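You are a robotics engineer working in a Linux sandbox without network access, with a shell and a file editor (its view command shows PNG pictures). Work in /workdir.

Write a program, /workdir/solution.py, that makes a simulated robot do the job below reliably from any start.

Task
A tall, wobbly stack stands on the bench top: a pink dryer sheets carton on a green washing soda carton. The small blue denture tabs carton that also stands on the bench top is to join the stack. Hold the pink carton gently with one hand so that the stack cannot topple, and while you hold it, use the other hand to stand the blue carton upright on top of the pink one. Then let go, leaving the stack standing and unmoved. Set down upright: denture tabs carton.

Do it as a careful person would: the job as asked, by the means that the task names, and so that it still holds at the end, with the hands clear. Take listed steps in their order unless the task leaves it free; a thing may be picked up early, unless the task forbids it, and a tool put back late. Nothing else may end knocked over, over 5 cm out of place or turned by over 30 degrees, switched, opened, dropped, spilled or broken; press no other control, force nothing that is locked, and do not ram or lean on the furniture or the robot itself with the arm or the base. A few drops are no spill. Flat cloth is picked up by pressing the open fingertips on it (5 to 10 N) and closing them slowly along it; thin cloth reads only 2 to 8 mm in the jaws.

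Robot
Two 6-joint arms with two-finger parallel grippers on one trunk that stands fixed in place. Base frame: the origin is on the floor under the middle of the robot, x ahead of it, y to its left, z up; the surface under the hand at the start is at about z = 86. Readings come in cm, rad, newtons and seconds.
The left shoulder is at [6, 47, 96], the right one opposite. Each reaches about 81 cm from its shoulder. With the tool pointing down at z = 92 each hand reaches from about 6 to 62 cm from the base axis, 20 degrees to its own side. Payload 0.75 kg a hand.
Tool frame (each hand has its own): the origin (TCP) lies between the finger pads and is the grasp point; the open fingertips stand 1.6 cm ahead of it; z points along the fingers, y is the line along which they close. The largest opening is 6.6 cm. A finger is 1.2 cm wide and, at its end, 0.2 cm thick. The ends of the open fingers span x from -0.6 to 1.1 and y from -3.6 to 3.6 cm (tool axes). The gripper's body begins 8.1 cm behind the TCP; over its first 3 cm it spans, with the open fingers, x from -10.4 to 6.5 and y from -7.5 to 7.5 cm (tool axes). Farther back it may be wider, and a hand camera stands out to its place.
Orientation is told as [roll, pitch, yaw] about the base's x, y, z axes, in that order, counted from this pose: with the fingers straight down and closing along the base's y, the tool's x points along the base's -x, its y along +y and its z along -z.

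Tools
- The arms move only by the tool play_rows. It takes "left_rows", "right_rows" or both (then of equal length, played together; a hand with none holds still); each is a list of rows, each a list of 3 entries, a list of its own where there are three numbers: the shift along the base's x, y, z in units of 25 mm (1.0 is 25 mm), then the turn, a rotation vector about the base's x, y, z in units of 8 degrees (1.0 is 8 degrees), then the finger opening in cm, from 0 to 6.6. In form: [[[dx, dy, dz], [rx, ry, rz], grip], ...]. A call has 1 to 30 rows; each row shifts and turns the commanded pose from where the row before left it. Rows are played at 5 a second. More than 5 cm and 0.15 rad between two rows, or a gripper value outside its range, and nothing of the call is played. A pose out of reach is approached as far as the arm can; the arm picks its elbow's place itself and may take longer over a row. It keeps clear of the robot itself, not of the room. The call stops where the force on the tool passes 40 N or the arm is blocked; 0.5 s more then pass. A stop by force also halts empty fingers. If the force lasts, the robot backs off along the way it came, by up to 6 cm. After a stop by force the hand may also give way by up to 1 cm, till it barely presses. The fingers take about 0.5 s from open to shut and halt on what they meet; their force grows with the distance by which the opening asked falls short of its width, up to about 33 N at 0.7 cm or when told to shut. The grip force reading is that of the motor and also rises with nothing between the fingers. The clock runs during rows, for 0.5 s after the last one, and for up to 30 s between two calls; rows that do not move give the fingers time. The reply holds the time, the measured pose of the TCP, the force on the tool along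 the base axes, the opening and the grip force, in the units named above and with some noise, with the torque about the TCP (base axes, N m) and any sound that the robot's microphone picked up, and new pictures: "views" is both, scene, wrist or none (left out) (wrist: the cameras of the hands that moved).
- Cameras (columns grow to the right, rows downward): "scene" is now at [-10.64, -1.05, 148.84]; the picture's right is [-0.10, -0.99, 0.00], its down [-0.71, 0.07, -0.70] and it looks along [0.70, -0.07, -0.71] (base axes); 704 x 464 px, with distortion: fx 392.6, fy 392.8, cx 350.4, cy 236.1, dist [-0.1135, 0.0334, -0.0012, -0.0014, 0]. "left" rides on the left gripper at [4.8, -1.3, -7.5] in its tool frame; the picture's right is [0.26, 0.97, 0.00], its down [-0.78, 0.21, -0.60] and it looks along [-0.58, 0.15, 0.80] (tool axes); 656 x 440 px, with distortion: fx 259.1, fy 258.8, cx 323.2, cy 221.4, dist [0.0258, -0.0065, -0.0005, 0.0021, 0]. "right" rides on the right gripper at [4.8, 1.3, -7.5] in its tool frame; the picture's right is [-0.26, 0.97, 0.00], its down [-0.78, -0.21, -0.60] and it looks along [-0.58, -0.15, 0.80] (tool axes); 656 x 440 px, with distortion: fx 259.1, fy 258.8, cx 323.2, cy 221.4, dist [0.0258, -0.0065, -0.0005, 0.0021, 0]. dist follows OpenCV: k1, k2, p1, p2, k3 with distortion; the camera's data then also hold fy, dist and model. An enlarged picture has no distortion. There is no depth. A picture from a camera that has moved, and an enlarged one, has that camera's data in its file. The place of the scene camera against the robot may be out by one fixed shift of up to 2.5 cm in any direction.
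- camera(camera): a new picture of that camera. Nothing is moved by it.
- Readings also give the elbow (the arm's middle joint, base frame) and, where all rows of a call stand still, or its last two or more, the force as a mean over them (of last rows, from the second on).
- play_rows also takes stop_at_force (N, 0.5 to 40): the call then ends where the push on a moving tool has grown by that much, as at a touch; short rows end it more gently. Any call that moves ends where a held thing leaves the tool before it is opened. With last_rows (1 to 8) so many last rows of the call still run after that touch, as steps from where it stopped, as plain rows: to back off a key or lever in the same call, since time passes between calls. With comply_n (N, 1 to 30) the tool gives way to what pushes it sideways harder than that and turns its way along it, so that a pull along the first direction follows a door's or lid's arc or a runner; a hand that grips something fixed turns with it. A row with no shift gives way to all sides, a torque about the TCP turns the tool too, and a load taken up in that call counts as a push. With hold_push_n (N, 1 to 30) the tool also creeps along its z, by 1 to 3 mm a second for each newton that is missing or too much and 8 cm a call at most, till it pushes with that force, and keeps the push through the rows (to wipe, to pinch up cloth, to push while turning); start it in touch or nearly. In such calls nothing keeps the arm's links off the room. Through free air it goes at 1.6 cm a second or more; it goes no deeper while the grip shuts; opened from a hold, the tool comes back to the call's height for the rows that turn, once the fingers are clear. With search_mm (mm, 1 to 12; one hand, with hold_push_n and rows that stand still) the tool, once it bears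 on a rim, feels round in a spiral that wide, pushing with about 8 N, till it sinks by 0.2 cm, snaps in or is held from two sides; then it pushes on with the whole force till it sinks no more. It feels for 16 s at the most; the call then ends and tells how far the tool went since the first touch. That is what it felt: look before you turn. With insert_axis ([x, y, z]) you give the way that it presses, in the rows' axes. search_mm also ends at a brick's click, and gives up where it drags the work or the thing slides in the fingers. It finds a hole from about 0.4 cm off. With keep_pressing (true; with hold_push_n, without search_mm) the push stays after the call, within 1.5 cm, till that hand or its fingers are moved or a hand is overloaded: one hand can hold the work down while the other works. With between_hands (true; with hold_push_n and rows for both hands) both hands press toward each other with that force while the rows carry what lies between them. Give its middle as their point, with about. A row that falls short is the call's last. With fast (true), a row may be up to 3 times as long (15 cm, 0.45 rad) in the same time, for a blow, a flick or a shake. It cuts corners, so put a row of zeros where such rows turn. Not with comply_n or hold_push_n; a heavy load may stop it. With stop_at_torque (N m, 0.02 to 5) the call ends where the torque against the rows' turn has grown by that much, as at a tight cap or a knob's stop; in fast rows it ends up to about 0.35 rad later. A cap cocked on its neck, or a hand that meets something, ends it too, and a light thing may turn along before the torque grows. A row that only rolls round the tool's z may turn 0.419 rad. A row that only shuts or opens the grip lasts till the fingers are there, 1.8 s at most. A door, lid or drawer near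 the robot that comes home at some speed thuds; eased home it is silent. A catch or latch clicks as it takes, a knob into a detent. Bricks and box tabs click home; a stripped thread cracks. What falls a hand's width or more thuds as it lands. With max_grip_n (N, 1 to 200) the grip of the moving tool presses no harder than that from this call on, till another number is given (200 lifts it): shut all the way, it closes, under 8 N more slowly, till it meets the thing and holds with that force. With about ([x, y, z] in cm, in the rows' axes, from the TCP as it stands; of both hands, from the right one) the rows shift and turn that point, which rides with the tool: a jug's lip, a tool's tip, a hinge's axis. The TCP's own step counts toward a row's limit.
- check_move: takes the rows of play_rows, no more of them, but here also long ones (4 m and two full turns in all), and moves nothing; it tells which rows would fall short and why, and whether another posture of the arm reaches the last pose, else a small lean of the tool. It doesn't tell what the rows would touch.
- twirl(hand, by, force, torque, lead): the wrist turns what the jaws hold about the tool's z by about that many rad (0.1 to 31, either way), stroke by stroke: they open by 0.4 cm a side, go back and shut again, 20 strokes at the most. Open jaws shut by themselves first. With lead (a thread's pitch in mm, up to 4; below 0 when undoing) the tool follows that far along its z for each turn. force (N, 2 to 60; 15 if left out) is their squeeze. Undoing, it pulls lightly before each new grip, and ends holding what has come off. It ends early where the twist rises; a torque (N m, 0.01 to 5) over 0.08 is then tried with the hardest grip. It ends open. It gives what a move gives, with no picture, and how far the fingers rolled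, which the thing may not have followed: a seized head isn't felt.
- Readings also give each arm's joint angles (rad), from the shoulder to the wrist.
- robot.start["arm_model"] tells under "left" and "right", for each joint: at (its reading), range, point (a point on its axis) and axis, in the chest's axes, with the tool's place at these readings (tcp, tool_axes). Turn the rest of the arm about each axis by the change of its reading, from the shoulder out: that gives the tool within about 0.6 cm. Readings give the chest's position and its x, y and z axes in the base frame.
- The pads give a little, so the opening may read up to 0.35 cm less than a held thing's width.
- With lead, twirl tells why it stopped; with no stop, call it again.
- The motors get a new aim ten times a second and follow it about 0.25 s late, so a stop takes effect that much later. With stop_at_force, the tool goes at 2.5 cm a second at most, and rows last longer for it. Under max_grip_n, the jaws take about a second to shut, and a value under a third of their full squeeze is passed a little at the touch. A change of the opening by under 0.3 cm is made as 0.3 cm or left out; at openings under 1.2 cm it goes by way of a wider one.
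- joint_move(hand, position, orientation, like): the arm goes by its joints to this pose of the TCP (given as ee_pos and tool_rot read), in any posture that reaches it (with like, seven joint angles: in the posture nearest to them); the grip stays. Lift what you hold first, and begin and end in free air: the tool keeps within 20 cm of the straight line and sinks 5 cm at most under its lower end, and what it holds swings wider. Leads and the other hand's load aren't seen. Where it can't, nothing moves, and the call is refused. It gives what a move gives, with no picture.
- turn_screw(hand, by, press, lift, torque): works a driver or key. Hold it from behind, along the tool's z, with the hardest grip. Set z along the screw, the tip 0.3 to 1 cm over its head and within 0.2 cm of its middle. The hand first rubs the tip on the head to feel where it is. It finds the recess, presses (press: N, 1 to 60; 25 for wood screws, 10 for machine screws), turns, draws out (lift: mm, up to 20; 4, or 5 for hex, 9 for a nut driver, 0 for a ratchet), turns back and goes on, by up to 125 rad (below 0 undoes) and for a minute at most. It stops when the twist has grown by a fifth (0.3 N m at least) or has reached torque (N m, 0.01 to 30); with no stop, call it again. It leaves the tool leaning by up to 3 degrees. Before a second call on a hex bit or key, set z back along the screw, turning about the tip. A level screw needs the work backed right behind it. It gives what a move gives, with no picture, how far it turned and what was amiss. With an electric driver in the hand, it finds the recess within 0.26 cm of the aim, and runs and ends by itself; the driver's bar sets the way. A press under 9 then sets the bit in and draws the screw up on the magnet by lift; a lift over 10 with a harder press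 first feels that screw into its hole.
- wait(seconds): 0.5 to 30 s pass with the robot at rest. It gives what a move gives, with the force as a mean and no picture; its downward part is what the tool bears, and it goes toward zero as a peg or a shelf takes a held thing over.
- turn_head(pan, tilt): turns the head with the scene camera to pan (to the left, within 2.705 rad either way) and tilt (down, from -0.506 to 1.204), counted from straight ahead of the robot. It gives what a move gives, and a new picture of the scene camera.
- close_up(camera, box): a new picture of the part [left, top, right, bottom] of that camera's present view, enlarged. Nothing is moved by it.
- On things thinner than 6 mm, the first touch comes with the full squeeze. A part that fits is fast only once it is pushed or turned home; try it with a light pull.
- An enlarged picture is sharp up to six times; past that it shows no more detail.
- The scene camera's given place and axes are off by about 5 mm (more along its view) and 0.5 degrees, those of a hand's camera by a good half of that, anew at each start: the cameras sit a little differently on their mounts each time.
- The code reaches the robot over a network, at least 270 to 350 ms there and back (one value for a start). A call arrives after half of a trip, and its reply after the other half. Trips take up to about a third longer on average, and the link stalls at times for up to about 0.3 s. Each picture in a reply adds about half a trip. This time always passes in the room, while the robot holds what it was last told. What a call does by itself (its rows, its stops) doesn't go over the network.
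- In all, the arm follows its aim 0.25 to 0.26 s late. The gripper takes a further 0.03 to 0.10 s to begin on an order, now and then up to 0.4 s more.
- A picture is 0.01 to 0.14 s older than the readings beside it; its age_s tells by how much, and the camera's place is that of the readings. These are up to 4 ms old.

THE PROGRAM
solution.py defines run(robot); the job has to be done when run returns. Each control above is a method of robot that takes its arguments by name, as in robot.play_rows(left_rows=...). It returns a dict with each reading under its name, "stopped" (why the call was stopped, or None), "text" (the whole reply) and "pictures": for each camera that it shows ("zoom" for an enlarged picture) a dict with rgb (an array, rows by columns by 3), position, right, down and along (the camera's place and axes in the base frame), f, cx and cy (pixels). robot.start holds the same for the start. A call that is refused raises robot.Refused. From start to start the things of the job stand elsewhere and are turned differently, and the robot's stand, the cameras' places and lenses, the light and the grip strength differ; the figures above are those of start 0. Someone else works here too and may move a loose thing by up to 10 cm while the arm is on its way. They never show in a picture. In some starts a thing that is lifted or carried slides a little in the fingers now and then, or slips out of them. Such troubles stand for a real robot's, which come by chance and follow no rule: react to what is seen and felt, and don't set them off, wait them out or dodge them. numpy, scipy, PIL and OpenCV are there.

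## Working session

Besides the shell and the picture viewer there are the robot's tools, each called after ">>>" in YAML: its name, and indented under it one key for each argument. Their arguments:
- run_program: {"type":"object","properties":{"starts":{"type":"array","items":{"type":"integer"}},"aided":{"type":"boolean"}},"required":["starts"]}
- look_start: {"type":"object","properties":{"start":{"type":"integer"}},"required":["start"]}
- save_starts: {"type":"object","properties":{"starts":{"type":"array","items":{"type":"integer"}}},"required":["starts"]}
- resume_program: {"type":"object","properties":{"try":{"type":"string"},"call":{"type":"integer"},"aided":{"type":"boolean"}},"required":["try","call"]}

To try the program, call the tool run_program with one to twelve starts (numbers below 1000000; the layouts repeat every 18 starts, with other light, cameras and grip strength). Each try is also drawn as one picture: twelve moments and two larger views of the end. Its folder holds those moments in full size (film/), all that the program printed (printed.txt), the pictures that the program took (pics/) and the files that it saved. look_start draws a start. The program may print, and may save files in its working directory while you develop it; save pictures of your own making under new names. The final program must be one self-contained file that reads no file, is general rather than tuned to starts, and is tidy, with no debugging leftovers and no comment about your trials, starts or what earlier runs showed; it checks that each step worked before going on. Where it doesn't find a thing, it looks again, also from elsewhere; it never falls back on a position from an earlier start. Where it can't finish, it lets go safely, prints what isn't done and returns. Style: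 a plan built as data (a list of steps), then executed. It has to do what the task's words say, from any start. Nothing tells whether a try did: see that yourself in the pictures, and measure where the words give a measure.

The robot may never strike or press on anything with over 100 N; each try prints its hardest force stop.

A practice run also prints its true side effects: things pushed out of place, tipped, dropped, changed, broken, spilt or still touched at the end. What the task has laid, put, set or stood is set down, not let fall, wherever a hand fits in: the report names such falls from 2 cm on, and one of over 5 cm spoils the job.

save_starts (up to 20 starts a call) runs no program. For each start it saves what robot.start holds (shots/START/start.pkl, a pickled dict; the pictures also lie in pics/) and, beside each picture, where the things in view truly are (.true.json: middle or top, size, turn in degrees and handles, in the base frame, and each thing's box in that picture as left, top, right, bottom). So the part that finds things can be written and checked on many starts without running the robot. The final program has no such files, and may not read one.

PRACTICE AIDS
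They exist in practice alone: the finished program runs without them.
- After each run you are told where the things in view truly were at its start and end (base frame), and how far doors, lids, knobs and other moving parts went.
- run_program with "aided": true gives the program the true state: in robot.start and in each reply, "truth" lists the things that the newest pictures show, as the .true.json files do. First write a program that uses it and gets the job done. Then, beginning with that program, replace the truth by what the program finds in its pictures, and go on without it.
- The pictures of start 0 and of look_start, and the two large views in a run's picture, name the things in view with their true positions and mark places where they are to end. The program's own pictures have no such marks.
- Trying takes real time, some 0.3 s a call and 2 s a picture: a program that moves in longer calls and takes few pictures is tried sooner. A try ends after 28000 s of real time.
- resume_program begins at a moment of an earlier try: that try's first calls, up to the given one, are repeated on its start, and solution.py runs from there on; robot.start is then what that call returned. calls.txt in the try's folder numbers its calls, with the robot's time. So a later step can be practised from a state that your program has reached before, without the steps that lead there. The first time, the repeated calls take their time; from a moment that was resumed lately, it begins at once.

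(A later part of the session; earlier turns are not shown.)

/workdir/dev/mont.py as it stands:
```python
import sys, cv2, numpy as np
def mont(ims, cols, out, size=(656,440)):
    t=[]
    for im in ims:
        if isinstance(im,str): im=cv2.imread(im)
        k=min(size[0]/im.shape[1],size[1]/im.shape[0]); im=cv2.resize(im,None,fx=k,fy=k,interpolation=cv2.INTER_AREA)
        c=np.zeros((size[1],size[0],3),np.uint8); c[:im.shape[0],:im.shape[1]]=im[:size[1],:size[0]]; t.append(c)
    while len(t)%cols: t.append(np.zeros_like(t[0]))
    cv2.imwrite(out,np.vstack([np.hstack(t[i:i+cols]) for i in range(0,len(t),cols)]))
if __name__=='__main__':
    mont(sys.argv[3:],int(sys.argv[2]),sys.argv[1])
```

```bash
cd /workdir; cat dev/p3_arm.py dev/p4_plan.py
```

```text
# ---------------------------------------------------------------- moving an arm

class Chain:
    """An arm's kinematics: a turning shoulder, an elbow and a three-joint wrist."""

    JOINTS = [0, 1, 3, 4, 5, 6]

    def __init__(self, start, side):
        model = start["arm_model"][side]
        points = np.array(model["point"])
        self.chest = pose(start["chest position"], np.array(start["chest axes"]).T)
        self.shoulder, upper, lower = points[1], points[3] - points[1], points[5] - points[3]
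        self.upper, self.lower = np.linalg.norm(upper), np.linalg.norm(lower)
        self.tool = np.linalg.norm(model["tcp"] - points[5])
        self.crook = np.arcsin(np.cross(UP, unit(upper)) @ model["axis"][1]) - model["at"][1]
        self.sense = np.sign(model["axis"][0][2])
        self.low, self.high = np.array(model["range"])[self.JOINTS].T

    def _forearm(self, swing, pitch):
        return Rotation.from_euler("ZY", np.stack([self.sense * swing, pitch], -1))

    def links(self, postures):
        """Elbows, wrists and tool poses for rows of joint angles."""
        q = np.atleast_2d(postures)
        forearm = self._forearm(q[:, 0], q[:, 1] + q[:, 2])
        elbow = self.shoulder + self._forearm(q[:, 0], q[:, 1] + self.crook).apply(UP * self.upper)
        wrist = elbow + forearm.apply(UP * self.lower)
        tools = np.tile(np.eye(4), (len(q), 1, 1))
        tools[:, :3, :3] = (forearm * Rotation.from_euler("ZYZ", q[:, 3:] * (self.sense, 1, self.sense))).as_matrix()
        tools[:, :3, 3] = wrist + tools[:, :3, 2] * self.tool
        return carry(self.chest, elbow), carry(self.chest, wrist), self.chest @ tools

    def solve(self, tool, bend):
        """The joint angles for a tool pose, with the wrist bent one way (1) or the other (-1); None if too far."""
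        tool = inverse(self.chest) @ tool
        reach = tool[:3, 3] - tool[:3, 2] * self.tool - self.shoulder
        span = np.linalg.norm(reach)
        if not 8 < span < self.upper + self.lower - 0.1:
            return None
        lean = np.arccos(reach[2] / span)
        upper = lean - np.arccos((span ** 2 + self.upper ** 2 - self.lower ** 2) / (2 * span * self.upper))
        lower = lean + np.arccos((span ** 2 + self.lower ** 2 - self.upper ** 2) / (2 * span * self.lower))
        swing = self.sense * np.arctan2(reach[1], reach[0])
        wrist = self._forearm(swing, lower).as_matrix().T @ tool[:3, :3]
        return np.array([swing, upper - self.crook, lower - upper + self.crook,
                         self.sense * np.arctan2(bend * wrist[1, 2], bend * wrist[0, 2]),
                         bend * np.arccos(np.clip(wrist[2, 2], -1, 1)),
                         self.sense * np.arctan2(bend * wrist[2, 1], -bend * wrist[2, 0])])

    def slack(self, postures):
        """The least angle by which these postures stay inside the joints' ranges."""
        return min(np.min(postures - self.low), np.min(self.high - postures))


def between(a, b, count):
    """Evenly spaced values after a, up to and including b."""
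    return a + np.multiply.outer(np.arange(1, count + 1) / count, b - a)


class Arm:
    """Drives one arm to poses of the world as the head camera sees it.

    Each joint trails its command by a sag and by a dead band of friction; both are learnt from
    the readings and added to the command. The hand also lies a little off where it is read; the
    cameras tell by how much, and `offset` and `twist` keep that. `load` is the pose of the blue
    carton in the tool frame while the hand carries it.
    """

    SAG = np.array([0, -13, -7, -4, 0, 0]) / 1000
    BAND = np.array([3, 17, 7.5, 3.5, 5, 3]) / 1000
    JITTER = 0.0025

    def __init__(self, robot, side):
        self.robot, self.side, self.chain = robot, side, Chain(robot.start, side)
        self.offset, self.twist = np.zeros(3), np.zeros(3)
        self.lag = np.column_stack([self.SAG, self.BAND])
        self.doubt = np.tile(np.diag([0.005, 0.002]) ** 2, (6, 1, 1))
        self.heading = np.zeros(6)
        self.opening, self.load, self.way_out = OPEN, None, []
        self.note(robot.start)
        self.command, self.home = self.read, self.posture
        self.mount = inverse(self.read) @ View.stated_camera(robot.start["pictures"][side])

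    def note(self, reply):
        side = self.side
        self.read = pose(reply[side + "_ee_pos"],
                         Rotation.from_euler("xyz", reply[side + "_tool_rot"]).as_matrix() @ TOOL_DOWN)
        self.posture = np.array(reply[side + "_joint angles"])[Chain.JOINTS]
        finer = self.chain.solve(self.read, self.bend)
        if finer is not None and np.abs(finer - self.posture).max() < 0.01:
            self.posture = finer
        self.width = reply[side + "_grip_width"]

    @property
    def hand(self):
        return nudged(self.read, self.offset, self.twist)

    @property
    def bend(self):
        return 1 if self.posture[4] > 0 else -1

    def is_at(self, hand):
        """Take note of where the hand has been seen to be."""
        self.offset, self.twist = hand[:3, 3] - self.read[:3, 3], turn_between(self.read, hand)

    def view(self, reply):
        view = View(reply["pictures"][self.side], self.hand @ self.mount)
        hide_fingers(view, self.hand, self.width)
        return view

    def solve(self, hand, bend=None):
        return self.chain.solve(nudged(hand, -self.offset, -self.twist), bend or self.bend)

    def _play(self, commands, **options):
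        """Command these tool poses, one row each."""
        rows = []
        for command in commands:
            shift, vector = command[:3, 3] - self.command[:3, 3], turn_between(self.command, command)
            count = int(max(np.linalg.norm(shift) / 4.5, np.linalg.norm(vector) / 0.14)) + 1
            rows += [[(shift / count / 2.5).tolist(), (vector / count / (8 * DEG)).tolist(), self.opening]] * count
            self.command = command
        while rows:
            extra = options if len(rows) <= 30 else {}
            reply = self.robot.play_rows(**{self.side + "_rows": rows[:30]}, **extra)
            rows = rows[30:]
            self.note(reply)
            if reply["stopped"]:
                self.command = self.read
                self.doubt[:, 0, 0] += 0.02 ** 2
                raise Trouble(f"the {self.side} arm was stopped: {reply['stopped']}")
        return reply

    def follow(self, postures, learn=True, **options):
        """Lead the joints through these postures, then ease the command so that they stay put."""
        headings, pivot = [], self.posture
        for posture in postures:
            moved = np.abs(posture - pivot) > 0.002
            self.heading = np.where(moved, np.sign(posture - pivot), self.heading)
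            pivot = np.where(moved, posture, pivot)
            headings.append(self.heading)
        travel = np.abs(postures[-1] - self.posture)
        sag, band = self.lag.T
        aims = list(postures + sag + band * headings)
        aims += [aims[-1]] * 2 + [postures[-1] + sag] * learn
        reply = self._play(self.chain.links(aims)[2], **options)
        if learn:
            self._learn(postures[-1] - self.posture, travel)
            self.heading = np.zeros(6)
        return reply

    def _learn(self, misses, travel):
        """One step of a Kalman filter on each joint's sag and dead band."""
        for joint in np.flatnonzero((self.heading != 0) & (np.abs(misses) < 0.05)):
            doubt, slope = self.doubt[joint], np.array([1, self.heading[joint]])
            doubt[0, 0] += min(0.0007 + 0.006 * travel.max(), 0.006) ** 2
            gain = doubt @ slope / (slope @ doubt @ slope + self.JITTER ** 2)
            self.lag[joint] += gain * misses[joint]
            doubt -= np.outer(gain, slope @ doubt)

    def trace(self, hands, **options):
        """Move the hand through these poses, one a row."""
        postures = [self.solve(hand) for hand in hands]
        if any(posture is None for posture in postures) or self.chain.slack(np.array(postures)) < 0.01:
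            raise Trouble(f"the {self.side} arm cannot reach there")
        return self.follow(np.array(postures), **options)

    def glide(self, goal, pace=1.0, **options):
        """Move the hand on a straight line, by about pace cm a row."""
        start = self.hand
        count = int(max(apart(start, goal), 25 * np.linalg.norm(turn_between(start, goal))) / pace) + 2
        return self.trace([blend(start, goal, share) for share in between(0.0, 1.0, count)], **options)

    def swing(self, route, pace=3.0, **options):
        """Move from posture to posture along a route, starting and ending gently."""
        dense = np.vstack([self.posture] + [between(a, b, 30) for a, b in zip([self.posture] + route, route)])
        places = self.chain.links(dense)[2][:, :3, 3]
        steps = np.maximum(np.linalg.norm(np.diff(places, axis=0), axis=1), 25 * np.abs(np.diff(dense, axis=0)).max(1))
        lengths = np.concatenate([[0], np.cumsum(steps)])
        shares = between(0.0, 1.0, int(1.25 * lengths[-1] / pace) + 3)
        shares -= 0.5 * np.sin(2 * np.pi * shares) / (2 * np.pi)
        postures = np.column_stack([np.interp(shares * lengths[-1], lengths, angles) for angles in dense.T])
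        reply = self.follow(postures, **options)
        if np.abs(self.posture - route[-1]).max() > 0.2:
            raise Trouble(f"the {self.side} arm did not come into its posture")
        return reply

    def rest(self):
        """Command the posture that the arm has, so that it neither pushes nor creeps."""
        self.heading = np.zeros(6)
        return self._play(self.chain.links([self.posture + self.lag[:, 0]] * 2)[2])

    def grip(self, opening, force):
        self.opening = float(opening)
        return self._play([self.command] * 8, max_grip_n=force)

    def holds(self, carton):
        return self.opening < OPEN and abs(self.width + 0.1 - 2 * carton.half[1]) < 0.5

    def mark(self, hand):
        """Add a pose to the way by which the hand is to come back out."""
        self.way_out.append(nudged(hand, -self.offset, -self.twist))

    def back_out(self):
        while self.way_out:
            self.glide(nudged(self.way_out.pop(), self.offset, self.twist))


# ---------------------------------------------------------------- choosing grasps and routes

PADS, TIPS = np.array([0, 0, 1.0]), np.array([0.875, 0, 1.72])
LIFT = 4.0
FINGER_BALLS = [(x, side * y, z, radius) for side in (-1, 1)
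                for x, y, z, radius in ((0.3, 3.5, 1.2, 0.6), (0.1, 4.2, -1.5, 1.5), (-0.2, 5.3, -4.8, 2.3))]
BODY_BALLS = [(0, -4.5, -9.6, 3.2), (0, 4.5, -9.6, 3.2), (4.3, -1.3, -9, 2.3), (4.3, 1.3, -9, 2.3),
              (-5.5, 0, -10, 2.4), (-9.5, 0, -10, 2.4), (0, 0, -10, 3.6), (0, 0, -15, 4), (0, 0, -20, 4.5)]
HAND_BALLS = np.array(FINGER_BALLS + BODY_BALLS)
LOAD_BALLS = np.array([(x, 0, z, 2.6) for x in (-1.8, 1.8) for z in (-3.1, 0, 3.1)])

Grip = namedtuple("Grip", "arm box grasp bend")
Stroke = namedtuple("Stroke", "arm hands way bend")


def grasp_at(contact, dip, part=PADS):
    """The tool in a carton's frame: along its x, dipping, camera underneath, with a part of the jaws at contact."""
    return pose(contact, turn((0, dip * DEG - np.pi / 2, 0)) @ TOOL_DOWN) @ pose(-part)


# The deepest grasps come first: they leave the carton the most room to slide before it is lost.
SIDE_GRASPS = [grasp_at((0, 0, 1.25), 14), grasp_at((0, 0, 2.2), 10), grasp_at((-1.5, 0, 1.25), 14)]
OTHER_GRASPS = [grasp_at(contact, dip) for contact in ((0, 0, 1.25), (0, 0, 2.8), (-1.5, 0, 2.8))
                for dip in (60, 72, 45, 30, 14)] + [grasp_at((0, 0, 0), dip) for dip in range(-75, 271, 15)]
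HOLDING_GRASP = grasp_at((3.0 - PINK.half[0], 0, 1.0), 10)


def backed(hand, back, up=0.0):
    return nudged(hand, UP * up - back * hand[:3, 2])


def lookout(hand, up=0.5):
    """From where the hand's camera first looks at a carton that it is to take."""
    return nudged(backed(hand, 10, up), vector=hand[:3, 1] * 10 * DEG * (hand[2, 2] > -0.6))


def perch(hand):
    """Over the lookout, and higher than the carton."""
    return lookout(hand, 5.0 if hand[2, 2] > -0.6 else 1.5)


def both_ways(box):
    return box, box @ standing((0, 0, 0), np.pi)


def lies_flat(box):
    return abs(box[2, 1]) > 0.5


def cupping(box, way, side, dip):
    """The hand on a carton that lies flat: one fingertip on its top, the other on the side that it pushes along way."""
    width, height, _ = BLUE.half
    frame = pose(box[:3, 3], np.column_stack([side * np.cross(way, UP), side * way, UP]))
    touch = np.array([0, -side * width, height - 1.25])
    return frame @ about(touch, (side * 11 * DEG, 0, 0)) @ grasp_at(touch + (0, side * OPEN / 2, 0), dip, TIPS)


class Planner:
    """Weighs postures and routes against the bench, the stack and the things that stand about."""

    DETOURS = ((0, 0), (0, 12), (0, 28), (10, 0), (10, 14), (12, 28))
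    FREE_SPOTS = ((-2, -24, 75), (-6, -20, 85), (-2, -24, 25), (-13, -12, 85), (-13, 2, -85), (-13, 2, 90))
    OPEN_SPACE, FRONT = (-7, -27, 0), 14

    def __init__(self, arms, pink):
        self.arms, self.pink, self.foreseen = arms, pink, {}
        self.leeway, self.failed = 0.0, []
        x, y, _ = pink[:3, 3]
        self.solids = [(pose((x, y, BENCH_Z - 50)), np.array([200, 200, 50])),
                       (nudged(pink, -UP * GREEN.half[2]), PINK.half + UP * GREEN.half[2])]
        self.clutter = [(pose((x + 39.5, y, BENCH_Z)), np.array([30, 200, 15])),
                        (pose((x + 18, y + 69, BENCH_Z)), np.array([30, 50, 11]))]

    def other(self, arm):
        return next(each for each in self.arms if each is not arm)

    @staticmethod
    def balls(arm, postures, held=None):
        """Centres, for each posture, and radii of balls that cover hand, forearm and load."""
        elbows, wrists, tools = arm.chain.links(postures)
        local = HAND_BALLS
        if held is not None:
            local = np.vstack([local, np.column_stack([carry(held, LOAD_BALLS[:, :3]), LOAD_BALLS[:, 3]])])
        hand = local[:, :3] @ (turn(arm.twist) @ tools[:, :3, :3]).transpose(0, 2, 1) + tools[:, None, :3, 3]
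        forearm = between(wrists, elbows, 5).transpose(1, 0, 2)
        return np.concatenate([hand, forearm], 1) + arm.offset, np.concatenate([local[:, 3], [4.0] * 5])

    def clearance(self, arm, postures, held=None, blue=None):
        """For each posture, the narrowest gap between the arm and its surroundings."""
        centres, radii = self.balls(arm, postures, held)

        def gaps(box, half):
            beyond = np.abs(carry(inverse(box), centres)) - half
            return np.linalg.norm(np.maximum(beyond, 0), axis=2) + np.minimum(beyond.max(2), 0) - radii

        body = slice(len(FINGER_BALLS), len(HAND_BALLS))
        least = [gaps(*solid).min(1) for solid in self.solids + [(blue, BLUE.half)] * (blue is not None)]
        least += [gaps(*zone)[:, body].min(1) + 1 for zone in self.clutter]
        other = self.other(arm)
        other_centres, other_radii = self.balls(other, self.foreseen.get(other, other.posture))
        spans = np.linalg.norm(centres[:, :, None] - other_centres[0], axis=3) - radii[:, None] - other_radii
        return np.min(least + [spans.min((1, 2)) - 2], 0)

    @staticmethod
    def postures(arm, hands, bend):
        """The postures for a run of hand poses, if the arm has room to correct itself at each."""
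        postures = [arm.solve(hand, bend) for hand in hands]
        if any(posture is None for posture in postures):
            return None
        postures = np.array(postures)
        span = np.linalg.norm(arm.chain.links(postures)[1] - carry(arm.chain.chest, arm.chain.shoulder), axis=1)
        easy = (arm.chain.slack(postures) > 0.15 and np.abs(postures[:, 4]).min() > 0.35
                and span.max() < arm.chain.upper + arm.chain.lower - 1.5
                and np.abs(np.diff(postures, axis=0)).max(initial=0) < 1.0)
        return postures if easy else None

    def route(self, arm, start, goal, held=None, blue=None):
        """The best of some detours from one posture to another, as a list of postures; None if all are tight."""
        first, last = (nudged(tool, arm.offset, arm.twist) for tool in arm.chain.links([start, goal])[2])
        floor = min(2.5, self.clearance(arm, [start, goal], held, blue).min() - 0.4)
        best, least = None, np.inf
        for leave, arrive in itertools.product(self.DETOURS, repeat=2):
            corners = backed(first, *leave), backed(last, *arrive)
            shares = (1,) if held is None else (0.25, 0.5, 0.75, 1)
            stops = [arm.solve(hand, np.sign(start[4])) for hand in (backed(first, leave[0]), corners[0])]
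            stops += [arm.solve(blend(*corners, share), np.sign(goal[4])) for share in shares]
            stops = [stop for stop in stops if stop is not None and arm.chain.slack(stop) > 0.1] + [goal]
            line = np.vstack([between(a, b, 12) for a, b in zip([start] + stops, stops)])
            gaps = self.clearance(arm, line, held, blue)
            steps = np.abs(np.diff(line, axis=0, prepend=[start])) @ (4, 4, 3, 1, 2, 1)
            risk = 30 * np.exp(-gaps / 2)
            if held is not None:
                loads = arm.chain.links(line)[2] @ held
                risk += 20 * (1 - loads[:, 2, 2]) + 2 * np.maximum(loads[:, 2, 3] - loads[[0, -1], 2, 3].max(), 0)
            if gaps.min() > floor and steps @ (1 + risk) < least:
                best, least = stops, steps @ (1 + risk)
        return best

    def room(self, grip):
        """By how much the way in to a carton is wider than needed; negative if it won't do."""
        hand = grip.box @ grip.grasp
        hands = [perch(hand), lookout(hand), backed(hand, 6), backed(hand, 3), hand, backed(hand, 0, LIFT)]
        postures = self.postures(grip.arm, hands, grip.bend)
        failures = sum(apart(hand, other) < 1.5 and hand[:3, 2] @ other[:3, 2] > 0.99 for other in self.failed)
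        if postures is None or failures > 1:
            return -np.inf
        return np.min(self.clearance(grip.arm, postures) - (4.0, 4.0, 2.0, 1.5, 1.3, 1.3)) + self.leeway

    def spot_on_stack(self, arm, held, bend):
        """The blue carton's pose on the pink one, turned no more than the arm's reach demands."""
        place = self.pink[:3, 3] + UP * (PINK.half[2] + BLUE.half[2])
        outward = place - carry(arm.chain.chest, arm.chain.shoulder)
        square = yaw_of(facing(self.pink, outward))
        way = np.sign(wrap(np.arctan2(outward[1], outward[0]) - square))
        for angle in np.arange(0, 41, 4) * DEG:
            spot = standing(place, square + way * angle)
            hand = spot @ inverse(held)
            if self.postures(arm, [backed(hand, 10, LIFT), backed(hand, 0, 2.5), hand], bend) is not None:
                return spot
        return None

    def hold(self, arm):
        """The grip on the pink carton's narrow side that is nearer to this arm."""
        box = facing(self.pink, self.pink[:3, 3] - carry(arm.chain.chest, arm.chain.shoulder))
        return Grip(arm, box, HOLDING_GRASP, 1)

    def grips(self, arm, blue, grasps):
        """The grips on the blue carton that there is room for; the tight ones come last."""
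        grips = [Grip(arm, box, grasp, bend) for grasp in grasps for box in both_ways(blue) for bend in (1, -1)]
        scored = [(min(self.room(grip), 0.8), rank, grip) for rank, grip in enumerate(grips)]
        return [grip for room, rank, grip in sorted(scored, key=lambda row: 0.01 * row[1] - row[0]) if room > 0]

    def can_carry(self, grip, spot, back):
        """Whether the arm gets to this grip, and with the carton from there to a hover by the spot."""
        arm, hand = grip.arm, grip.box @ grip.grasp
        look, lifted, there = (arm.solve(each, grip.bend) for each in
                               (perch(hand), backed(hand, 0, LIFT), backed(spot @ grip.grasp, back, LIFT)))
        return (there is not None and self.route(arm, arm.posture, look, blue=grip.box) is not None
                and self.route(arm, lifted, there, inverse(grip.grasp)) is not None)

    def side_grip(self, arm, blue):
        """A grip from the carton's side, the only kind with which the arm reaches the top of the stack."""
        hold = self.hold(self.other(arm))
        ahead = copy.copy(self)
        ahead.foreseen = {hold.arm: hold.arm.solve(hold.box @ hold.grasp, hold.bend)}
        if ahead.foreseen[hold.arm] is None:
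            return None
        for grip in ahead.grips(arm, blue, SIDE_GRASPS):
            spot = self.spot_on_stack(arm, inverse(grip.grasp), grip.bend)
            if spot is not None and ahead.can_carry(grip, spot, 10):
                return grip
        return None

    def free_spots(self, stance):
        x, y, _ = self.pink[:3, 3]
        return [standing((x + ahead, y + left, 0), yaw * DEG) @ stance for ahead, left, yaw in self.FREE_SPOTS]

    def shift(self, arm, blue):
        """Some other grip, and a spot on the bench to which it takes the carton for a grip from the side."""
        grips = self.grips(arm, blue, OTHER_GRASPS)
        for stance in BLUE.stances(BENCH_Z, TUMBLES[:1 if blue[2, 2] > 0.5 else 3]):
            spots = [each for spot in self.free_spots(stance) for each in both_ways(spot)
                     if (apart(spot, blue) > 2 or abs(spot[:3, 1] @ blue[:3, 1]) < 0.95)
                     and any(self.grips(taker, spot, SIDE_GRASPS[:1]) for taker in self.arms)]
            for grip, spot in itertools.product(grips, spots):
                if self.room(grip._replace(box=spot)) > self.leeway and self.can_carry(grip, spot, 0):
                    return grip, spot
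        return None

    def next_move(self, arm, blue):
        """A grip on the blue carton, and the spot on the bench that it must go to first, if any."""
        grip = self.side_grip(arm, blue)
        return (grip, None) if grip else self.shift(arm, blue)

    def stroke(self, arm, blue, way, path):
        """The roomiest way for the fingertips to lead a carton that lies flat through a path of poses."""
        options = []
        for side, dip, bend in itertools.product((1, -1), (75, 90, 60, 45), (1, -1)):
            hands = [box @ inverse(blue) @ cupping(blue, way, side, dip) for box in path]
            postures = self.postures(arm, [backed(hands[0], 0, 10)] + hands + [backed(hands[-1], 5, 5)], bend)
            if postures is not None:
                room = min(self.clearance(arm, postures).min() - 1.3 + self.leeway, 0.8)
                options.append((room - 0.001 * len(options), postures[0], Stroke(arm, hands, way, bend)))
        for room, start, stroke in sorted(options, key=lambda option: -option[0]):
            if room > 0 and self.route(arm, arm.posture, start, blue=blue) is not None:
                return stroke
        return None

    def roll(self, arm, blue):
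        """A stroke that rolls a flat carton onto a narrow face, away from the bench's edge and where it can be taken."""
        for way in (blue[:3, 0], -blue[:3, 0]):
            edge = blue[:3, 3] + way * BLUE.half[0] - UP * BLUE.half[1]
            path = [about(edge, np.cross(UP, way) * angle * DEG) @ blue for angle in range(0, 91, 3)]
            if path[-1][0, 3] > self.pink[0, 3] - self.FRONT:
                stroke = self.stroke(arm, blue, way, path[:24])
                if stroke is not None and self.next_move(arm, path[-1]) is not None:
                    return stroke
        return None

    def roll_or_drag(self, arm, blue):
        """A stroke that rolls a flat carton, or else one that drags it to where it can be rolled."""
        stroke = self.roll(arm, blue)
        for angle, side in itertools.product((0, 45, -45, 90, -90), (1, -1)):
            spot = nudged(blue, (self.pink[:3, 3] + self.OPEN_SPACE - blue[:3, 3]) * (1, 1, 0), UP * angle * DEG)
            if stroke is None and self.roll(arm, spot) is not None:
                path = [blend(blue, spot, share) for share in np.linspace(0, 1, 28)]
                stroke = self.stroke(arm, blue, side * blue[:3, 0], path)
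        return stroke
```

```bash
cd /workdir; cat dev/p5_job.py; cat dev/footer.py; cat dev/x4.py
```

```text
# ---------------------------------------------------------------- the job

STEADYING_FORCE, CARRYING_FORCE, ROLLING_FORCE = 6.0, 10.0, 4.0
PINK_STANCES = PINK.stances(BENCH_Z + 2 * GREEN.half[2])
STACK_TOP = PINK_STANCES[0][2, 3] + PINK.half[2]
BLUE_STANCES = BLUE.stances(BENCH_Z, TUMBLES) + BLUE.stances(STACK_TOP)


class Job:
    """What is known of the cartons and the hands, and the steps that work on them."""

    def __init__(self, robot):
        self.robot, self.head = robot, Head(robot)
        self.arms = [Arm(robot, "right"), Arm(robot, "left")]
        self.pink = self.blue = self.planner = self.grip = self.holder = self.origin = self.spot = None

    # ------------------------------------------------------------ looking

    def search(self, carton, stances):
        """Look all over the bench with the head, and failing that from the sides with the free hands."""
        for gaze in Head.GAZES:
            self.head.gaze(*gaze)
            box = self.head.scan(carton, stances)
            if box is not None:
                return box
        for arm in self.arms:
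            if arm is not self.holder:
                for rough in self.survey(arm, carton, stances)[:2]:
                    seen = self.head.inspect(carton, rough.pose, 3.0)
                    if credible(seen, 0.45):
                        return seen.pose
                    if carton is BLUE and credible(rough, 0.6):
                        return rough.pose
        raise Trouble(f"the {carton.name} is nowhere to be seen")

    def survey(self, arm, carton, stances):
        """Turn a parked hand's camera on the middle of the bench; gives what it finds there."""
        inward = turn(UP * -np.sign(arm.hand[1, 3]) * 80 * DEG) @ turn((0, -20 * DEG, 0)) @ TOOL_DOWN
        reply = arm.glide(pose(arm.hand[:3, 3] + (10, 0, 0), inward), 2.0, views="wrist")
        if carton is BLUE:
            self.sight(arm, reply, PINK, self.pink, 3.0)
        view = arm.view(reply)
        arm.swing([arm.home])
        arm.is_at(arm.read)
        return Finder(view, carton).candidates(stances)

    def check_unmoved(self, carton, box):
        """Raise if the head sees that a carton has been moved. One that is merely hidden passes."""
        seen = self.head.inspect(carton, box, 0.7)
        now = seen.pose if credible(seen, 0.45) else None
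        if now is None:
            self.head.gaze(*self.head.toward(box[:3, 3]))
            now = self.head.scan(carton, BLUE_STANCES if carton is BLUE else PINK_STANCES)
        if now is not None and (apart(self.head.at_height(now, box[2, 3]), box) > 1.5
                                or abs(now[:3, 1] @ box[:3, 1]) < np.cos(6 * DEG)):
            raise Trouble(f"the {carton.name} has been moved")

    @staticmethod
    def sight(arm, reply, carton, box, doubt):
        """Work out where a hand truly is from how its camera sees a carton of known pose; whether it could."""
        seen = Finder(arm.view(reply), carton).locate(box, doubt)
        if seen is not None:
            arm.is_at(box @ inverse(seen) @ arm.hand)
        return seen is not None

    @staticmethod
    def see_grip(arm, reply):
        """Measure with the hand's camera how the blue carton hangs in the fingers; gives how far it has slid."""
        if not arm.holds(BLUE):
            raise Trouble(f"the blue carton has slipped out of the {arm.side} hand")
        before = arm.hand @ arm.load
        seen = Finder(arm.view(reply), BLUE).locate(before, 1.0)
        if seen is None:
            return 0.0
        arm.load = inverse(arm.hand) @ seen
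        return apart(before, seen) + 5 * np.linalg.norm(turn_between(before, seen))

    def see_over_stack(self, guess, doubt, standing_there=False):
        """The blue carton's pose, measured against the pink one in the same picture."""
        view = self.head.close_up((BLUE, guess), (PINK, self.pink))
        blue = Finder(view, BLUE).locate(guess, doubt, 0.3)
        pink = Finder(view, PINK).locate(self.pink, 0.4)
        if pink is None or apart(self.head.at_height(pink, self.pink[2, 3]), self.pink) > 2.5:
            raise Trouble("the pink carton is not where it stood")
        if blue is None:
            raise Trouble("the blue carton cannot be made out over the stack")
        if standing_there:
            if abs(blue[2, 3] - pink[2, 3] - PINK.half[2] - BLUE.half[2]) > 1.2:
                raise Trouble("the blue carton is not on the pink one")
            blue = self.head.at_height(blue, STACK_TOP + BLUE.half[2])
        return nudged(blue, self.pink[:3, 3] - self.head.at_height(pink, self.pink[2, 3])[:3, 3])

    # ------------------------------------------------------------ handling

    def travel(self, arm, hand, bend, **options):
        """Go round the obstacles to a hand pose."""
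        goal, loose = arm.solve(hand, bend), all(each.load is None for each in self.arms)
        route = goal is not None and self.planner.route(arm, arm.posture, goal, arm.load, self.blue if loose else None)
        if not route:
            raise Trouble(f"the {arm.side} arm finds no clear way")
        return arm.swing(route, 3.0 if arm.load is None else 2.0, **options)

    def steer(self, arm, goal, carton, box, doubt, aside):
        """Bring the hand to a pose by a carton, correcting by its camera till it is less than aside cm off line."""
        for _ in range(5):
            if not self.sight(arm, arm.glide(goal, views="wrist"), carton, box, doubt):
                raise Trouble(f"the {arm.side} hand does not see the {carton.name} before it")
            doubt = max(0.4 * doubt, 0.3)
            miss = carry(inverse(goal), arm.hand[:3, 3] + 1.6 * arm.hand[:3, 2]) - (0, 0, 1.6)
            say("  miss", f"{miss.round(2)} {(turn_between(goal, arm.hand) / DEG).round(1)} off {arm.offset.round(2)} tw {(arm.twist / DEG).round(1)}")  # DEV
            if (abs(miss[1]) < aside and np.linalg.norm(miss) < 0.6 + aside
                    and np.linalg.norm(turn_between(goal, arm.hand)) < 3 * DEG):
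                return
        raise Trouble(f"the {arm.side} hand cannot line up with the {carton.name}")

    def take(self, grip, carton, force):
        """Steer the open hand round a carton, and close it."""
        arm, box, hand = grip.arm, grip.box, grip.box @ grip.grasp
        aside = 0.3 * (OPEN / 2 - carton.half[1])
        outside = np.abs(grip.grasp[::2, 2]) @ carton.half[::2] + grip.grasp[:3, 3] @ grip.grasp[:3, 2] + 1.7
        self.check_unmoved(carton, box)
        self.travel(arm, perch(hand), grip.bend)
        self.check_unmoved(carton, box)
        self.planner.failed.append(hand)
        for goal, doubt, slack in ((lookout(hand), 2.0, 0.9), (backed(hand, outside + 1), 0.8, aside),
                                   (backed(hand, outside / 2), 0.3, aside), (hand, 0.3, aside)):
            arm.mark(arm.hand)
            self.steer(arm, goal, carton, box, doubt, slack)
        arm.grip(0, force)
        say("  gripped", f"width {arm.width}")  # DEV
        if not arm.holds(carton):
            raise Trouble(f"the {arm.side} hand has not got the {carton.name}")
        self.planner.failed.pop()

    def lift(self, grip):
        arm = grip.arm
        self.take(grip, BLUE, CARRYING_FORCE)
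        arm.load, arm.way_out = inverse(arm.hand) @ grip.box, []
        self.origin = grip, arm.offset, arm.twist
        if self.see_grip(arm, arm.glide(backed(arm.hand, 0, LIFT), views="wrist")) > 1.2:
            raise Trouble("the blue carton has slid in the fingers")

    @staticmethod
    def lower(arm, spot):
        """Lower the blue carton till the hand sinks no farther, which means that the carton rests."""
        hand = spot @ inverse(arm.load)
        for depth in np.arange(0.7, 3.8, 0.6):
            goal = backed(hand, 0, -depth)
            arm.glide(goal, 0.35, learn=False)
            say("  lower", f"depth {depth:.1f} miss {(arm.hand[:3, 3] - goal[:3, 3]).round(2)}")  # DEV
            if arm.hand[2, 3] - goal[2, 3] > 0.55:
                arm.rest()
                return
        raise Trouble("the blue carton finds nothing to rest on")

    def put_down(self, arm, spot, bend):
        """Carry the blue carton to a spot, set it down and let go."""
        self.see_grip(arm, self.travel(arm, backed(spot @ inverse(arm.load), 0, LIFT), bend, views="wrist"))
        guess = arm.hand @ arm.load
        seen = Finder(self.head.close_up((BLUE, guess)), BLUE).locate(guess, 1.2)
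        if seen is not None:
            arm.is_at(seen @ inverse(arm.load))
        arm.glide(backed(spot @ inverse(arm.load), 0, 1.2))
        self.lower(arm, spot)
        self.let_go(arm)

    def lead(self, arm, hands, way, bend):
        """Press the fingertips on the blue carton where it lies, lead it through a stroke and withdraw."""
        say("grip", f"stroke {arm.side} way {way.round(2)} z {hands[0][:3, 2].round(2)} -> {hands[-1][:3, 2].round(2)} by {(hands[-1][:3, 3] - hands[0][:3, 3]).round(1)} bend {bend}")  # DEV
        self.travel(arm, backed(hands[0], 0, 10), bend)
        arm.mark(arm.hand)
        for height, doubt, slack in ((7.0, 2.0, 0.9), (2.5, 0.8, 0.4), (0.5, 0.3, 0.4)):
            self.steer(arm, nudged(hands[0], UP * height - 0.7 * way), BLUE, self.blue, doubt, slack)
        arm.glide(nudged(hands[0], 0.4 * way + 0.5 * UP), 0.3)
        pressing = [nudged(hand, 0.4 * way - 0.9 * UP) for hand in hands]
        arm.glide(pressing[0], 0.3, learn=False)
        arm.grip(0, ROLLING_FORCE)
        arm.trace(pressing, learn=False)
        say("  led", f"width {arm.width} {(arm.hand[:3, 3] - pressing[-1][:3, 3]).round(2)}")  # DEV
        arm.way_out = []
        arm.mark(backed(hands[-1], 5, 5))
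        self.withdraw(arm)

    def let_go(self, arm):
        """Open a hand and draw it out."""
        if arm.opening < OPEN:
            arm.rest()
            arm.grip(OPEN, CARRYING_FORCE)
            if arm.width < OPEN - 0.4:
                arm.grip(OPEN, 3 * CARRYING_FORCE)
        if arm.load is not None:
            self.blue, arm.load, arm.way_out = arm.hand @ arm.load, None, []
            arm.mark(backed(arm.hand, 10, 3))
            arm.mark(backed(arm.hand, 5, 1))
        if arm is self.holder:
            self.holder = None
        arm.back_out()

    def withdraw(self, arm):
        """Put back what a hand carries, let go, and park the arm."""
        if arm.load is not None and arm.holds(BLUE):
            arm.back_out()
            grip, arm.offset, arm.twist = self.origin
            self.put_down(arm, grip.box, grip.bend)
        self.let_go(arm)
        if np.abs(arm.posture - arm.home).max() > 0.2 and self.planner is not None:
            self.travel(arm, nudged(arm.chain.links(arm.home)[2][0], arm.offset, arm.twist), 1)
        arm.is_at(arm.read)

    def regroup(self):
        for arm in self.arms:
            if arm is not self.holder:
                self.withdraw(arm)

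    def give_up(self):
        for arm in sorted(self.arms, key=lambda arm: arm is self.holder):
            for _ in range(3):
                try:
                    self.withdraw(arm)
                    break
                except (Trouble, self.robot.Refused) as trouble:
                    print(f"Could not withdraw the {arm.side} hand: {trouble}.")

    # ------------------------------------------------------------ steps

    def align_cameras(self):
        for arm in self.arms:
            mount = calibrate_mount(self.robot.start["pictures"][arm.side], arm.mount)
            if mount is None:
                mount = calibrate_mount(self.robot.camera(camera=arm.side)["pictures"][arm.side], arm.mount)
            say("mount", f"{arm.side} {mount is not None}")  # DEV
            if mount is not None:
                arm.mount = mount

    def find_stack(self):
        box, stance = self.search(PINK, PINK_STANCES), PINK_STANCES[0]
        if abs(box[2, 3] - stance[2, 3]) > 6 or tilt_of(box) > 8 * DEG:
            raise Trouble("the pink carton does not stand on the green one")
        self.head.raise_by(stance[2, 3] - box[2, 3])
        self.pink = standing((*box[:2, 3], 0), yaw_of(box)) @ stance
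        self.planner = Planner(self.arms, self.pink)

    def find_blue(self):
        box = self.search(BLUE, BLUE_STANCES)
        stance = min(BLUE_STANCES, key=lambda stance: np.abs(stance[2] - box[2]) @ (10, 10, 10, 1))
        if np.abs(stance[2] - box[2]) @ (10, 10, 10, 1) > 4:
            raise Trouble("the blue carton does not rest on the bench")
        place = self.head.at_height(box, stance[2, 3])[:2, 3]
        self.blue = standing((*place, 0), yaw_of(box @ inverse(stance))) @ stance

    def _with_room(self, plan):
        """The first answer of plan(arm, blue): a free arm comes before the holding one, a near before a far one."""
        def order(option):
            arm, leeway = option
            return arm is self.holder, leeway, apart(arm.chain.links(arm.home)[2][0], self.blue)

        for arm, self.planner.leeway in sorted(itertools.product(self.arms, (0.0, 0.7)), key=order):
            if arm is self.holder:
                self.withdraw(arm)
            answer = plan(arm, self.blue)
            if answer is not None:
                return answer
        raise Trouble("no hand has room to take the blue carton")

    def raise_blue(self):
        """A carton that has fallen on its broad face is too wide for the jaws: roll it onto a narrow one."""
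        for _ in range(4):
            if not lies_flat(self.blue):
                return
            self.lead(*self._with_room(self.planner.roll_or_drag))
            self.find_blue()
        if lies_flat(self.blue):
            raise Trouble("the blue carton still lies flat")

    def choose_grip(self):
        """Find a grip from the side; where there is none, first move the carton to where there is."""
        for _ in range(4):
            self.grip, spot = self._with_room(self.planner.next_move)
            say("grip", f"{self.grip.arm.side} az {yaw_of(self.grip.box) / DEG:.0f} dip {np.arctan2(-self.grip.grasp[2, 2], self.grip.grasp[0, 2]) / DEG:.0f} at {self.grip.grasp[:3, 3].round(1)} bend {self.grip.bend} leeway {self.planner.leeway} to {spot is not None and (spot[:3, 3].round(), round(yaw_of(spot) / DEG))}")  # DEV
            if spot is None:
                return
            self.lift(self.grip)
            self.put_down(self.grip.arm, spot, self.grip.bend)
            self.withdraw(self.grip.arm)
            self.find_blue()
        raise Trouble("the blue carton does not come to stand where a hand can take it")

    def hold_pink(self):
        arm = self.planner.other(self.grip.arm)
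        if self.holder is not arm:
            self.take(self.planner.hold(arm), PINK, STEADYING_FORCE)
            self.holder = arm

    def pick_up_blue(self):
        self.lift(self.grip)

    def _choose_spot(self, arm):
        self.spot = self.planner.spot_on_stack(arm, arm.load, self.grip.bend)
        if self.spot is None:
            raise Trouble(f"the {arm.side} arm does not reach the top of the stack")

    def _see_load(self, arm, doubt, standing_there=False):
        """Correct the hand's pose by where the blue carton shows; gives how far that is from its spot."""
        if not arm.holds(BLUE):
            raise Trouble(f"the blue carton has slipped out of the {arm.side} hand")
        blue = self.see_over_stack(arm.hand @ arm.load, doubt, standing_there)
        arm.is_at(blue @ inverse(arm.load))
        say("  load", f"{(blue[:3, 3] - self.spot[:3, 3]).round(2)} tilt {tilt_of(blue) / DEG:.1f}")  # DEV
        return blue[:3, 3] - self.spot[:3, 3], tilt_of(blue)

    def bring_blue(self):
        arm = self.grip.arm
        self._choose_spot(arm)
        hover = backed(self.spot @ inverse(arm.load), 10, LIFT)
        self.see_grip(arm, self.travel(arm, hover, self.grip.bend, views="wrist"))
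        self._see_load(arm, 2.0)
        self._choose_spot(arm)
        hover = backed(self.spot @ inverse(arm.load), 10, LIFT)
        if arm.hand[2, 3] < hover[2, 3] - 1.5:
            arm.glide(hover)
        arm.mark(hover)

    def line_up_blue(self):
        arm = self.grip.arm
        for height in (2.5, 1.2, 1.2, 1.2, 1.2):
            arm.glide(backed(self.spot @ inverse(arm.load), 0, height))
            miss, tilt = self._see_load(arm, 0.7)
            if height > 2:
                arm.mark(arm.hand)
            elif np.linalg.norm(miss[:2]) < 0.5 and tilt < 2 * DEG:
                return
        if np.linalg.norm(miss[:2]) > 1.0 or tilt > 5 * DEG:
            raise Trouble("the blue carton cannot be lined up over the pink one")

    def set_down_blue(self):
        arm = self.grip.arm
        for allowed in (0.6, 0.8, 1.2):
            self.holder.note(self.robot.wait(seconds=0.5))
            if not self.holder.holds(PINK):
                self.withdraw(self.holder)
                raise Trouble("the hold on the pink carton is lost")
            self.lower(arm, self.spot)
            miss, tilt = self._see_load(arm, 0.5, standing_there=True)
            if np.linalg.norm(miss[:2]) < allowed and tilt < 5 * allowed * DEG:
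                return
            arm.glide(backed(arm.hand, 0, 1.2), 0.5)
            arm.glide(backed(self.spot @ inverse(arm.load), 0, 1.2), 0.5)
        raise Trouble("the blue carton does not come to stand in the middle of the pink one")

    def release_blue(self):
        self.let_go(self.grip.arm)

    def check_stack(self):
        blue = self.see_over_stack(self.blue, 0.5, standing_there=True)
        say("  stack", f"{(blue[:3, 3] - self.pink[:3, 3]).round(2)} tilt {tilt_of(blue) / DEG:.1f}")  # DEV
        if np.linalg.norm(blue[:2, 3] - self.pink[:2, 3]) > 1.6 or tilt_of(blue) > 6 * DEG:
            raise Trouble("the blue carton does not stand squarely on the pink one")

    def release_pink(self):
        if self.holder is not None:
            self.let_go(self.holder)


Step = namedtuple("Step", "words action again_from")

FIND_STACK, FIND_BLUE = "find the stack", "find the blue carton"
PLAN = [
    Step("align the hand cameras", Job.align_cameras, None),
    Step(FIND_STACK, Job.find_stack, None),
    Step(FIND_BLUE, Job.find_blue, None),
    Step("raise the blue carton if it lies flat", Job.raise_blue, FIND_BLUE),
    Step("get a clear way to grip the blue carton", Job.choose_grip, FIND_BLUE),
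    Step("hold the pink carton", Job.hold_pink, FIND_STACK),
    Step("pick up the blue carton", Job.pick_up_blue, FIND_BLUE),
    Step("bring the blue carton to the stack", Job.bring_blue, FIND_BLUE),
    Step("line the blue carton up over the pink one", Job.line_up_blue, FIND_BLUE),
    Step("stand the blue carton on the pink one", Job.set_down_blue, FIND_BLUE),
    Step("let go of the blue carton", Job.release_blue, None),
    Step("check that the blue carton stands", Job.check_stack, FIND_BLUE),
    Step("let go of the pink carton", Job.release_pink, None),
    Step("draw both hands clear", Job.regroup, None),
    Step("check that the stack stands unmoved", Job.check_stack, FIND_STACK),
]
SETBACKS = 7


def run(robot):
    job, names, index = Job(robot), [step.words for step in PLAN], 0
    for _ in range(SETBACKS + 1):
        try:
            job.regroup()
            for index in range(index, len(PLAN)):
                say("==", names[index])  # DEV
                PLAN[index].action(job)
            print("Done: the blue carton stands on the stack, and both hands are clear.")
            return
        except (Trouble, robot.Refused) as trouble:
            print(f"Could not {names[index]}: {trouble}.")
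            say("!!", str(trouble))  # DEV
            index = names.index(PLAN[index].again_from or names[index])
    job.give_up()
    print("Not done: " + ", ".join(names[index:]) + ".")


# ---- development only
import pickle, traceback
np.set_printoptions(precision=2, suppress=True, linewidth=200)
CALLS, NOTES, LINES, PICS = [], [], [], [None]

def say(tag, what, guess=None, seen=None, **more):
    text = f"{tag} {what}"
    if seen is not None:
        text += f" d {(seen.pose[:3, 3] - guess[:3, 3]).round(2)} {(turn_between(guess, seen.pose) / DEG).round(1)} s {seen.support:.2f} m {seen.match:.2f}"
        v = more.pop("view")
        more.update(camera=v.camera.copy(), free=np.packbits(v.free > 0.5), pic=PICS[0])
        text += " " + PICS[0][1]
        NOTES.append(dict(tag=tag, what=what, call=len(CALLS) - 1, guess=guess, pose=seen.pose, support=seen.support, match=seen.match, **more))
    LINES.append(f"[{len(CALLS)}] " + text)

class Logged:
    def __init__(self, robot):
        self._robot, self.start, self.Refused = robot, robot.start, robot.Refused
        self._last = {}
    def __getattr__(self, name):
        def call(**kw):
            reply = getattr(self._robot, name)(**kw)
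            CALLS.append((name, kw, reply))
            for cam in reply.get("pictures") or {}:
                PICS[0] = (len(CALLS) - 1, cam)
            if reply.get("stopped"):
                LINES.append(f"[{len(CALLS)}] STOP {reply['stopped']}")
            for line in reply.get("text", "").split("\n"):
                if "sound" in line.lower():
                    LINES.append(f"[{len(CALLS)}] {line}")
            for t in reply.get("truth") or []:
                if t["name"] in ("dryer sheets box", "washing soda box", "denture tabs box"):
                    now = (t["centre"], t["yaw"], t["tilt"])
                    if self._last.get(t["name"]) != now:
                        LINES.append(f"[{len(CALLS)}]     truth {t['name'][:5]} {now}")
                    self._last[t["name"]] = now
            return reply
        return call

_run = run
def run(robot):
    try:
        _run(Logged(robot))
    except Exception:
        LINES.append(traceback.format_exc()); print(traceback.format_exc()[-600:])
    times = [r["time_s"] for _, _, r in CALLS if "time_s" in r]
    print("calls", len(CALLS), "time", times[-1] if times else 0)
    open("log.txt", "w").write("\n".join(LINES) + "\n")
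    pickle.dump(dict(start=robot.start, calls=CALLS, notes=NOTES), open("log.pkl", "wb"))
_dropped = []
def _bring(job):
    if _dropped:
        return Job.bring_blue(job)
    _dropped.append(1)
    rng = np.random.default_rng(int(job.robot.start["pictures"]["scene"]["rgb"].sum()))
    arm = job.grip.arm
    job._choose_spot(arm)
    hover = backed(job.spot @ inverse(arm.load), 10, LIFT)
    route = job.planner.route(arm, arm.posture, arm.solve(hover, job.grip.bend), arm.load)
    line = np.vstack([between(a, b, 12) for a, b in zip([arm.posture] + route, route)])
    zs = arm.chain.links(line)[2][:, 2, 3]
    k = int(np.argmax(zs > rng.uniform(100, 122)))
    arm.swing(list(line[:k + 1]), 2.0)
    try:
        arm.glide(nudged(arm.hand, vector=arm.hand[:3, 2] * rng.choice([-1, 1]) * rng.uniform(10, 22) * DEG + arm.hand[:3, 1] * rng.uniform(-8, 8) * DEG))
    except Trouble: pass
    arm.grip(OPEN, 10)
    raise Trouble(f"dropped from {arm.hand[:3, 3].round()}")
PLAN = [s._replace(action=_bring) if s.action is Job.bring_blue else s for s in PLAN]
```

```bash
cd /workdir; ls runs | tail -12; cat dev/dbg.py; cat dev/t30.py; cat dev/t36.py; cat dev/summ.py; ls runs/018_start44/pics | head -80 | tr '\n' ' '
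```

```text
013_start49
013_start50
014_start39
015_start39
016_start39
017_start39
018_start39
018_start40
018_start43
018_start44
018_start46
018_start52
import sys,pickle,glob,json,time
src=''.join(open(f).read() for f in sorted(glob.glob('/workdir/dev/p[1-5]_*.py')))
exec(compile(src,'sol','exec'))
from mont import mont
def say(*a,**k): pass
np.set_printoptions(precision=2,suppress=True,linewidth=200)
def draw(view,carton,box,im=None):
    im=(view.rgb[:,:,::-1]*255).astype(np.uint8).copy() if im is None else im
    f=Finder(view,carton); pts,inked,edge,out,shown,found=f._edges(box,2)
    u=view.pixels(carry(box,pts)); g=np.abs(((u-edge)*out).sum(1))<1.2
    for a,s,fo,ok in zip(u,shown,found,g):
        cv2.circle(im,tuple(int(round(x)) for x in a),1,(0,255,0) if fo and ok else (0,0,255) if s else (255,0,255),-1)
    return im
def tpose(t): return standing(np.array(t['centre'])+[0,0,0.05*(t['size'][2]==10.5 and t['centre'][2]==91.2)],t['yaw']*DEG)
def hand(r,side): return pose(r[side+'_ee_pos'],Rotation.from_euler('xyz',r[side+'_tool_rot']).as_matrix()@TOOL_DOWN)
def mount_of(st,side): return calibrate_mount(st['pictures'][side],inverse(hand(st,side))@View.stated_camera(st['pictures'][side]))
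class Fake:
    def __init__(s,n): s.start=pickle.load(open(f'/workdir/shots/{n}/start.pkl','rb'))
def layout(s):
    T={t['name']:t for t in json.load(open(f'/workdir/shots/{s}/pics/000_scene.true.json'))['things']}
    return tpose(T['dryer sheets box']),tpose(T['denture tabs box'])
def load(run): return pickle.load(open(f'/workdir/runs/{run}/log.pkl','rb'))
CART={c.name:c for c in (PINK,GREEN,BLUE)}
TN={'pink carton':'dryer sheets box','blue carton':'denture tabs box','green carton':'washing soda box'}
def view_of(L,n):
    v=View(L['calls'][n['pic'][0]][2]['pictures'][n['pic'][1]],n['camera'])
    v.free=np.unpackbits(n['free'])[:v.free.size].reshape(v.free.shape).astype(np.float32); return v
def truth_at(L,call,what):
    for k in range(call,-1,-1):
        for t in L['calls'][k][2].get('truth') or []:
            if t['name']==TN[what]: return t
from dbg import *
L=load(sys.argv[1]); ims=[]
for n in L['notes']:
    if n['pic'][0] in map(int,sys.argv[2:]):
        c=CART[n['what']]; v=view_of(L,n)
        sp=[n['doubt']]*3+[min(2.5*n['doubt'],8)*DEG]*3 if n['tag']=='locate' else [1,1,1,DEG,DEG,4*DEG]
        s=Finder(v,c).fit(n['guess'],sp); ims.append(cv2.resize(draw(v,c,s.pose),(656,440)))
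while len(ims)%2: ims.append(ims[0]*0)
cv2.imwrite('../v/a.png',np.vstack([np.hstack(ims[k:k+2]) for k in range(0,min(len(ims),4),2)]))
from dbg import *
from collections import Counter
from multiprocessing import Pool
R=Fake(0); arms=[Arm(R,'right'),Arm(R,'left')]
def px(p): return int(250-p[1]*10),int(640-p[0]*10-40)
def first(P,name,blue):
    for a,P.leeway in sorted(itertools.product(arms,(0,0.7)),key=lambda o:(o[1],apart(o[0].chain.links(o[0].home)[2][0],blue))):
        r=getattr(P,name)(a,blue)
        if r is not None: return r
def one(k):
    rng=np.random.default_rng(k); pink,_=layout(k%18); kind=sys.argv[1]
    st=BLUE.stances(BENCH_Z,TUMBLES)[{'flat':3,'narrow':1,'down':5}[kind]+(k%2)*(kind!='down')]
    blue=standing(pink[:3,3]*(1,1,0)+(rng.uniform(-15,8),rng.uniform(-38,-4),0),rng.uniform(0,7))@st
    pts=carry(blue,BLUE.rims[0]); loc=np.abs(carry(inverse(pink),pts))[:,:2]-PINK.half[:2]
    if np.linalg.norm(np.maximum(loc,0),axis=1).min()<1 or pts[:,0].max()>pink[0,3]+11: return None
    P=Planner(arms,pink); b=blue; t=time.time(); o='ok'
    if kind=='flat':
        r=first(P,'roll_or_drag',b)
        if r is None: o='noroll'
        else: o='okroll' if abs(r.hands[0][2,2]-r.hands[-1][2,2])>0.01 else 'okdrag'
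    if o=='ok':
        for n in range(3):
            m=first(P,'next_move',b)
            if m is None: o='noshift'; break
            if m[1] is None: o=f'ok{n}'; break
            b=m[1]
    return o,pink,blue,time.time()-t
with Pool(4) as p: res=[r for r in p.map(one,range(200)) if r]
im=np.full((420,720,3),255,np.uint8)
for o,pink,blue,t in res:
    col={'okdrag':(0,160,255),'noroll':(0,0,255),'noshift':(255,0,0)}.get(o,(0,160,0)); sh=np.array([41,5,0])-pink[:3,3]*(1,1,0)
    ax=np.array([0,0,1.5]) if sys.argv[1]!='down' else np.array([1.5,0,0])
    cv2.line(im,px(carry(blue,ax)+sh),px(carry(blue,-ax)+sh),col,1 if o[:2]=='ok' else 3)
cv2.rectangle(im,px((41-2.75,5-5.25)),px((43.75,10.25)),(0,0,0))
print(Counter(r[0] for r in res),max(r[3] for r in res)); cv2.imwrite(f'../v/{sys.argv[1]}.png',im)
import sys,glob,re
from dbg import *
for d in sorted(glob.glob(f'/workdir/runs/{sys.argv[1]}_start*'),key=lambda d:int(d.split('start')[1])):
    T=open(d+'/log.txt').read().split('\n'); L=load(d.split('/')[-1])
    sup={}
    for n in L['notes']: k=n['pic'][1][0]+n['what'][0]; sup[k]=min(sup.get(k,(9,9)),(round(n['support'],2),round(n['match'],2)))
    end=[l for l in T if '  stack ' in l]; tb=[l for l in T if 'truth dent' in l]; tp=[l for l in T if 'truth dryer' in l]
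    print(d.split('/')[-1],len(L['calls']),' '.join(f'{k}:{a:.2f}/{b:.2f}' for k,(a,b) in sup.items() if a<0.6), 'miss',sum('  miss ' in l for l in T),'load',sum('  load ' in l for l in T),end and end[-1].split('stack')[1],tb and tb[-1].split('dentu')[1],tp and tp[-1].split('dryer')[1])
    for l in T:
        if re.search(r'!!|STOP|sound|\] grip |Trace|mount.*False',l): print('   ',l[:150])
000_left.json 000_left.png 000_right.json 000_right.png 000_scene.json 000_scene.png 001_scene.json 001_scene.png 002_zoom.json 002_zoom.png 003_zoom.json 003_zoom.png 004_scene.json 004_scene.png 005_zoom.json 005_zoom.png 006_zoom.json 006_zoom.png 010_zoom.json 010_zoom.png 011_left.json 011_left.png 012_left.json 012_left.png 014_left.json 014_left.png 015_left.json 015_left.png 017_left.json 017_left.png 020_zoom.json 020_zoom.png 024_zoom.json 024_zoom.png 025_right.json 025_right.png 026_right.json 026_right.png 028_right.json 028_right.png 029_right.json 029_right.png 031_right.json 031_right.png 032_right.json 032_right.png 035_right.json 035_right.png 048_scene.json 048_scene.png 049_zoom.json 049_zoom.png 061_scene.json 061_scene.png 062_zoom.json 062_zoom.png 063_scene.json 063_scene.png 064_zoom.json 064_zoom.png 065_scene.json 065_scene.png 066_zoom.json 066_zoom.png 067_scene.json 067_scene.png 068_zoom.json 068_zoom.png 069_scene.json 069_scene.png 070_zoom.json 070_zoom.png 071_scene.json 071_scene.png 072_zoom.json 072_zoom.png 
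```

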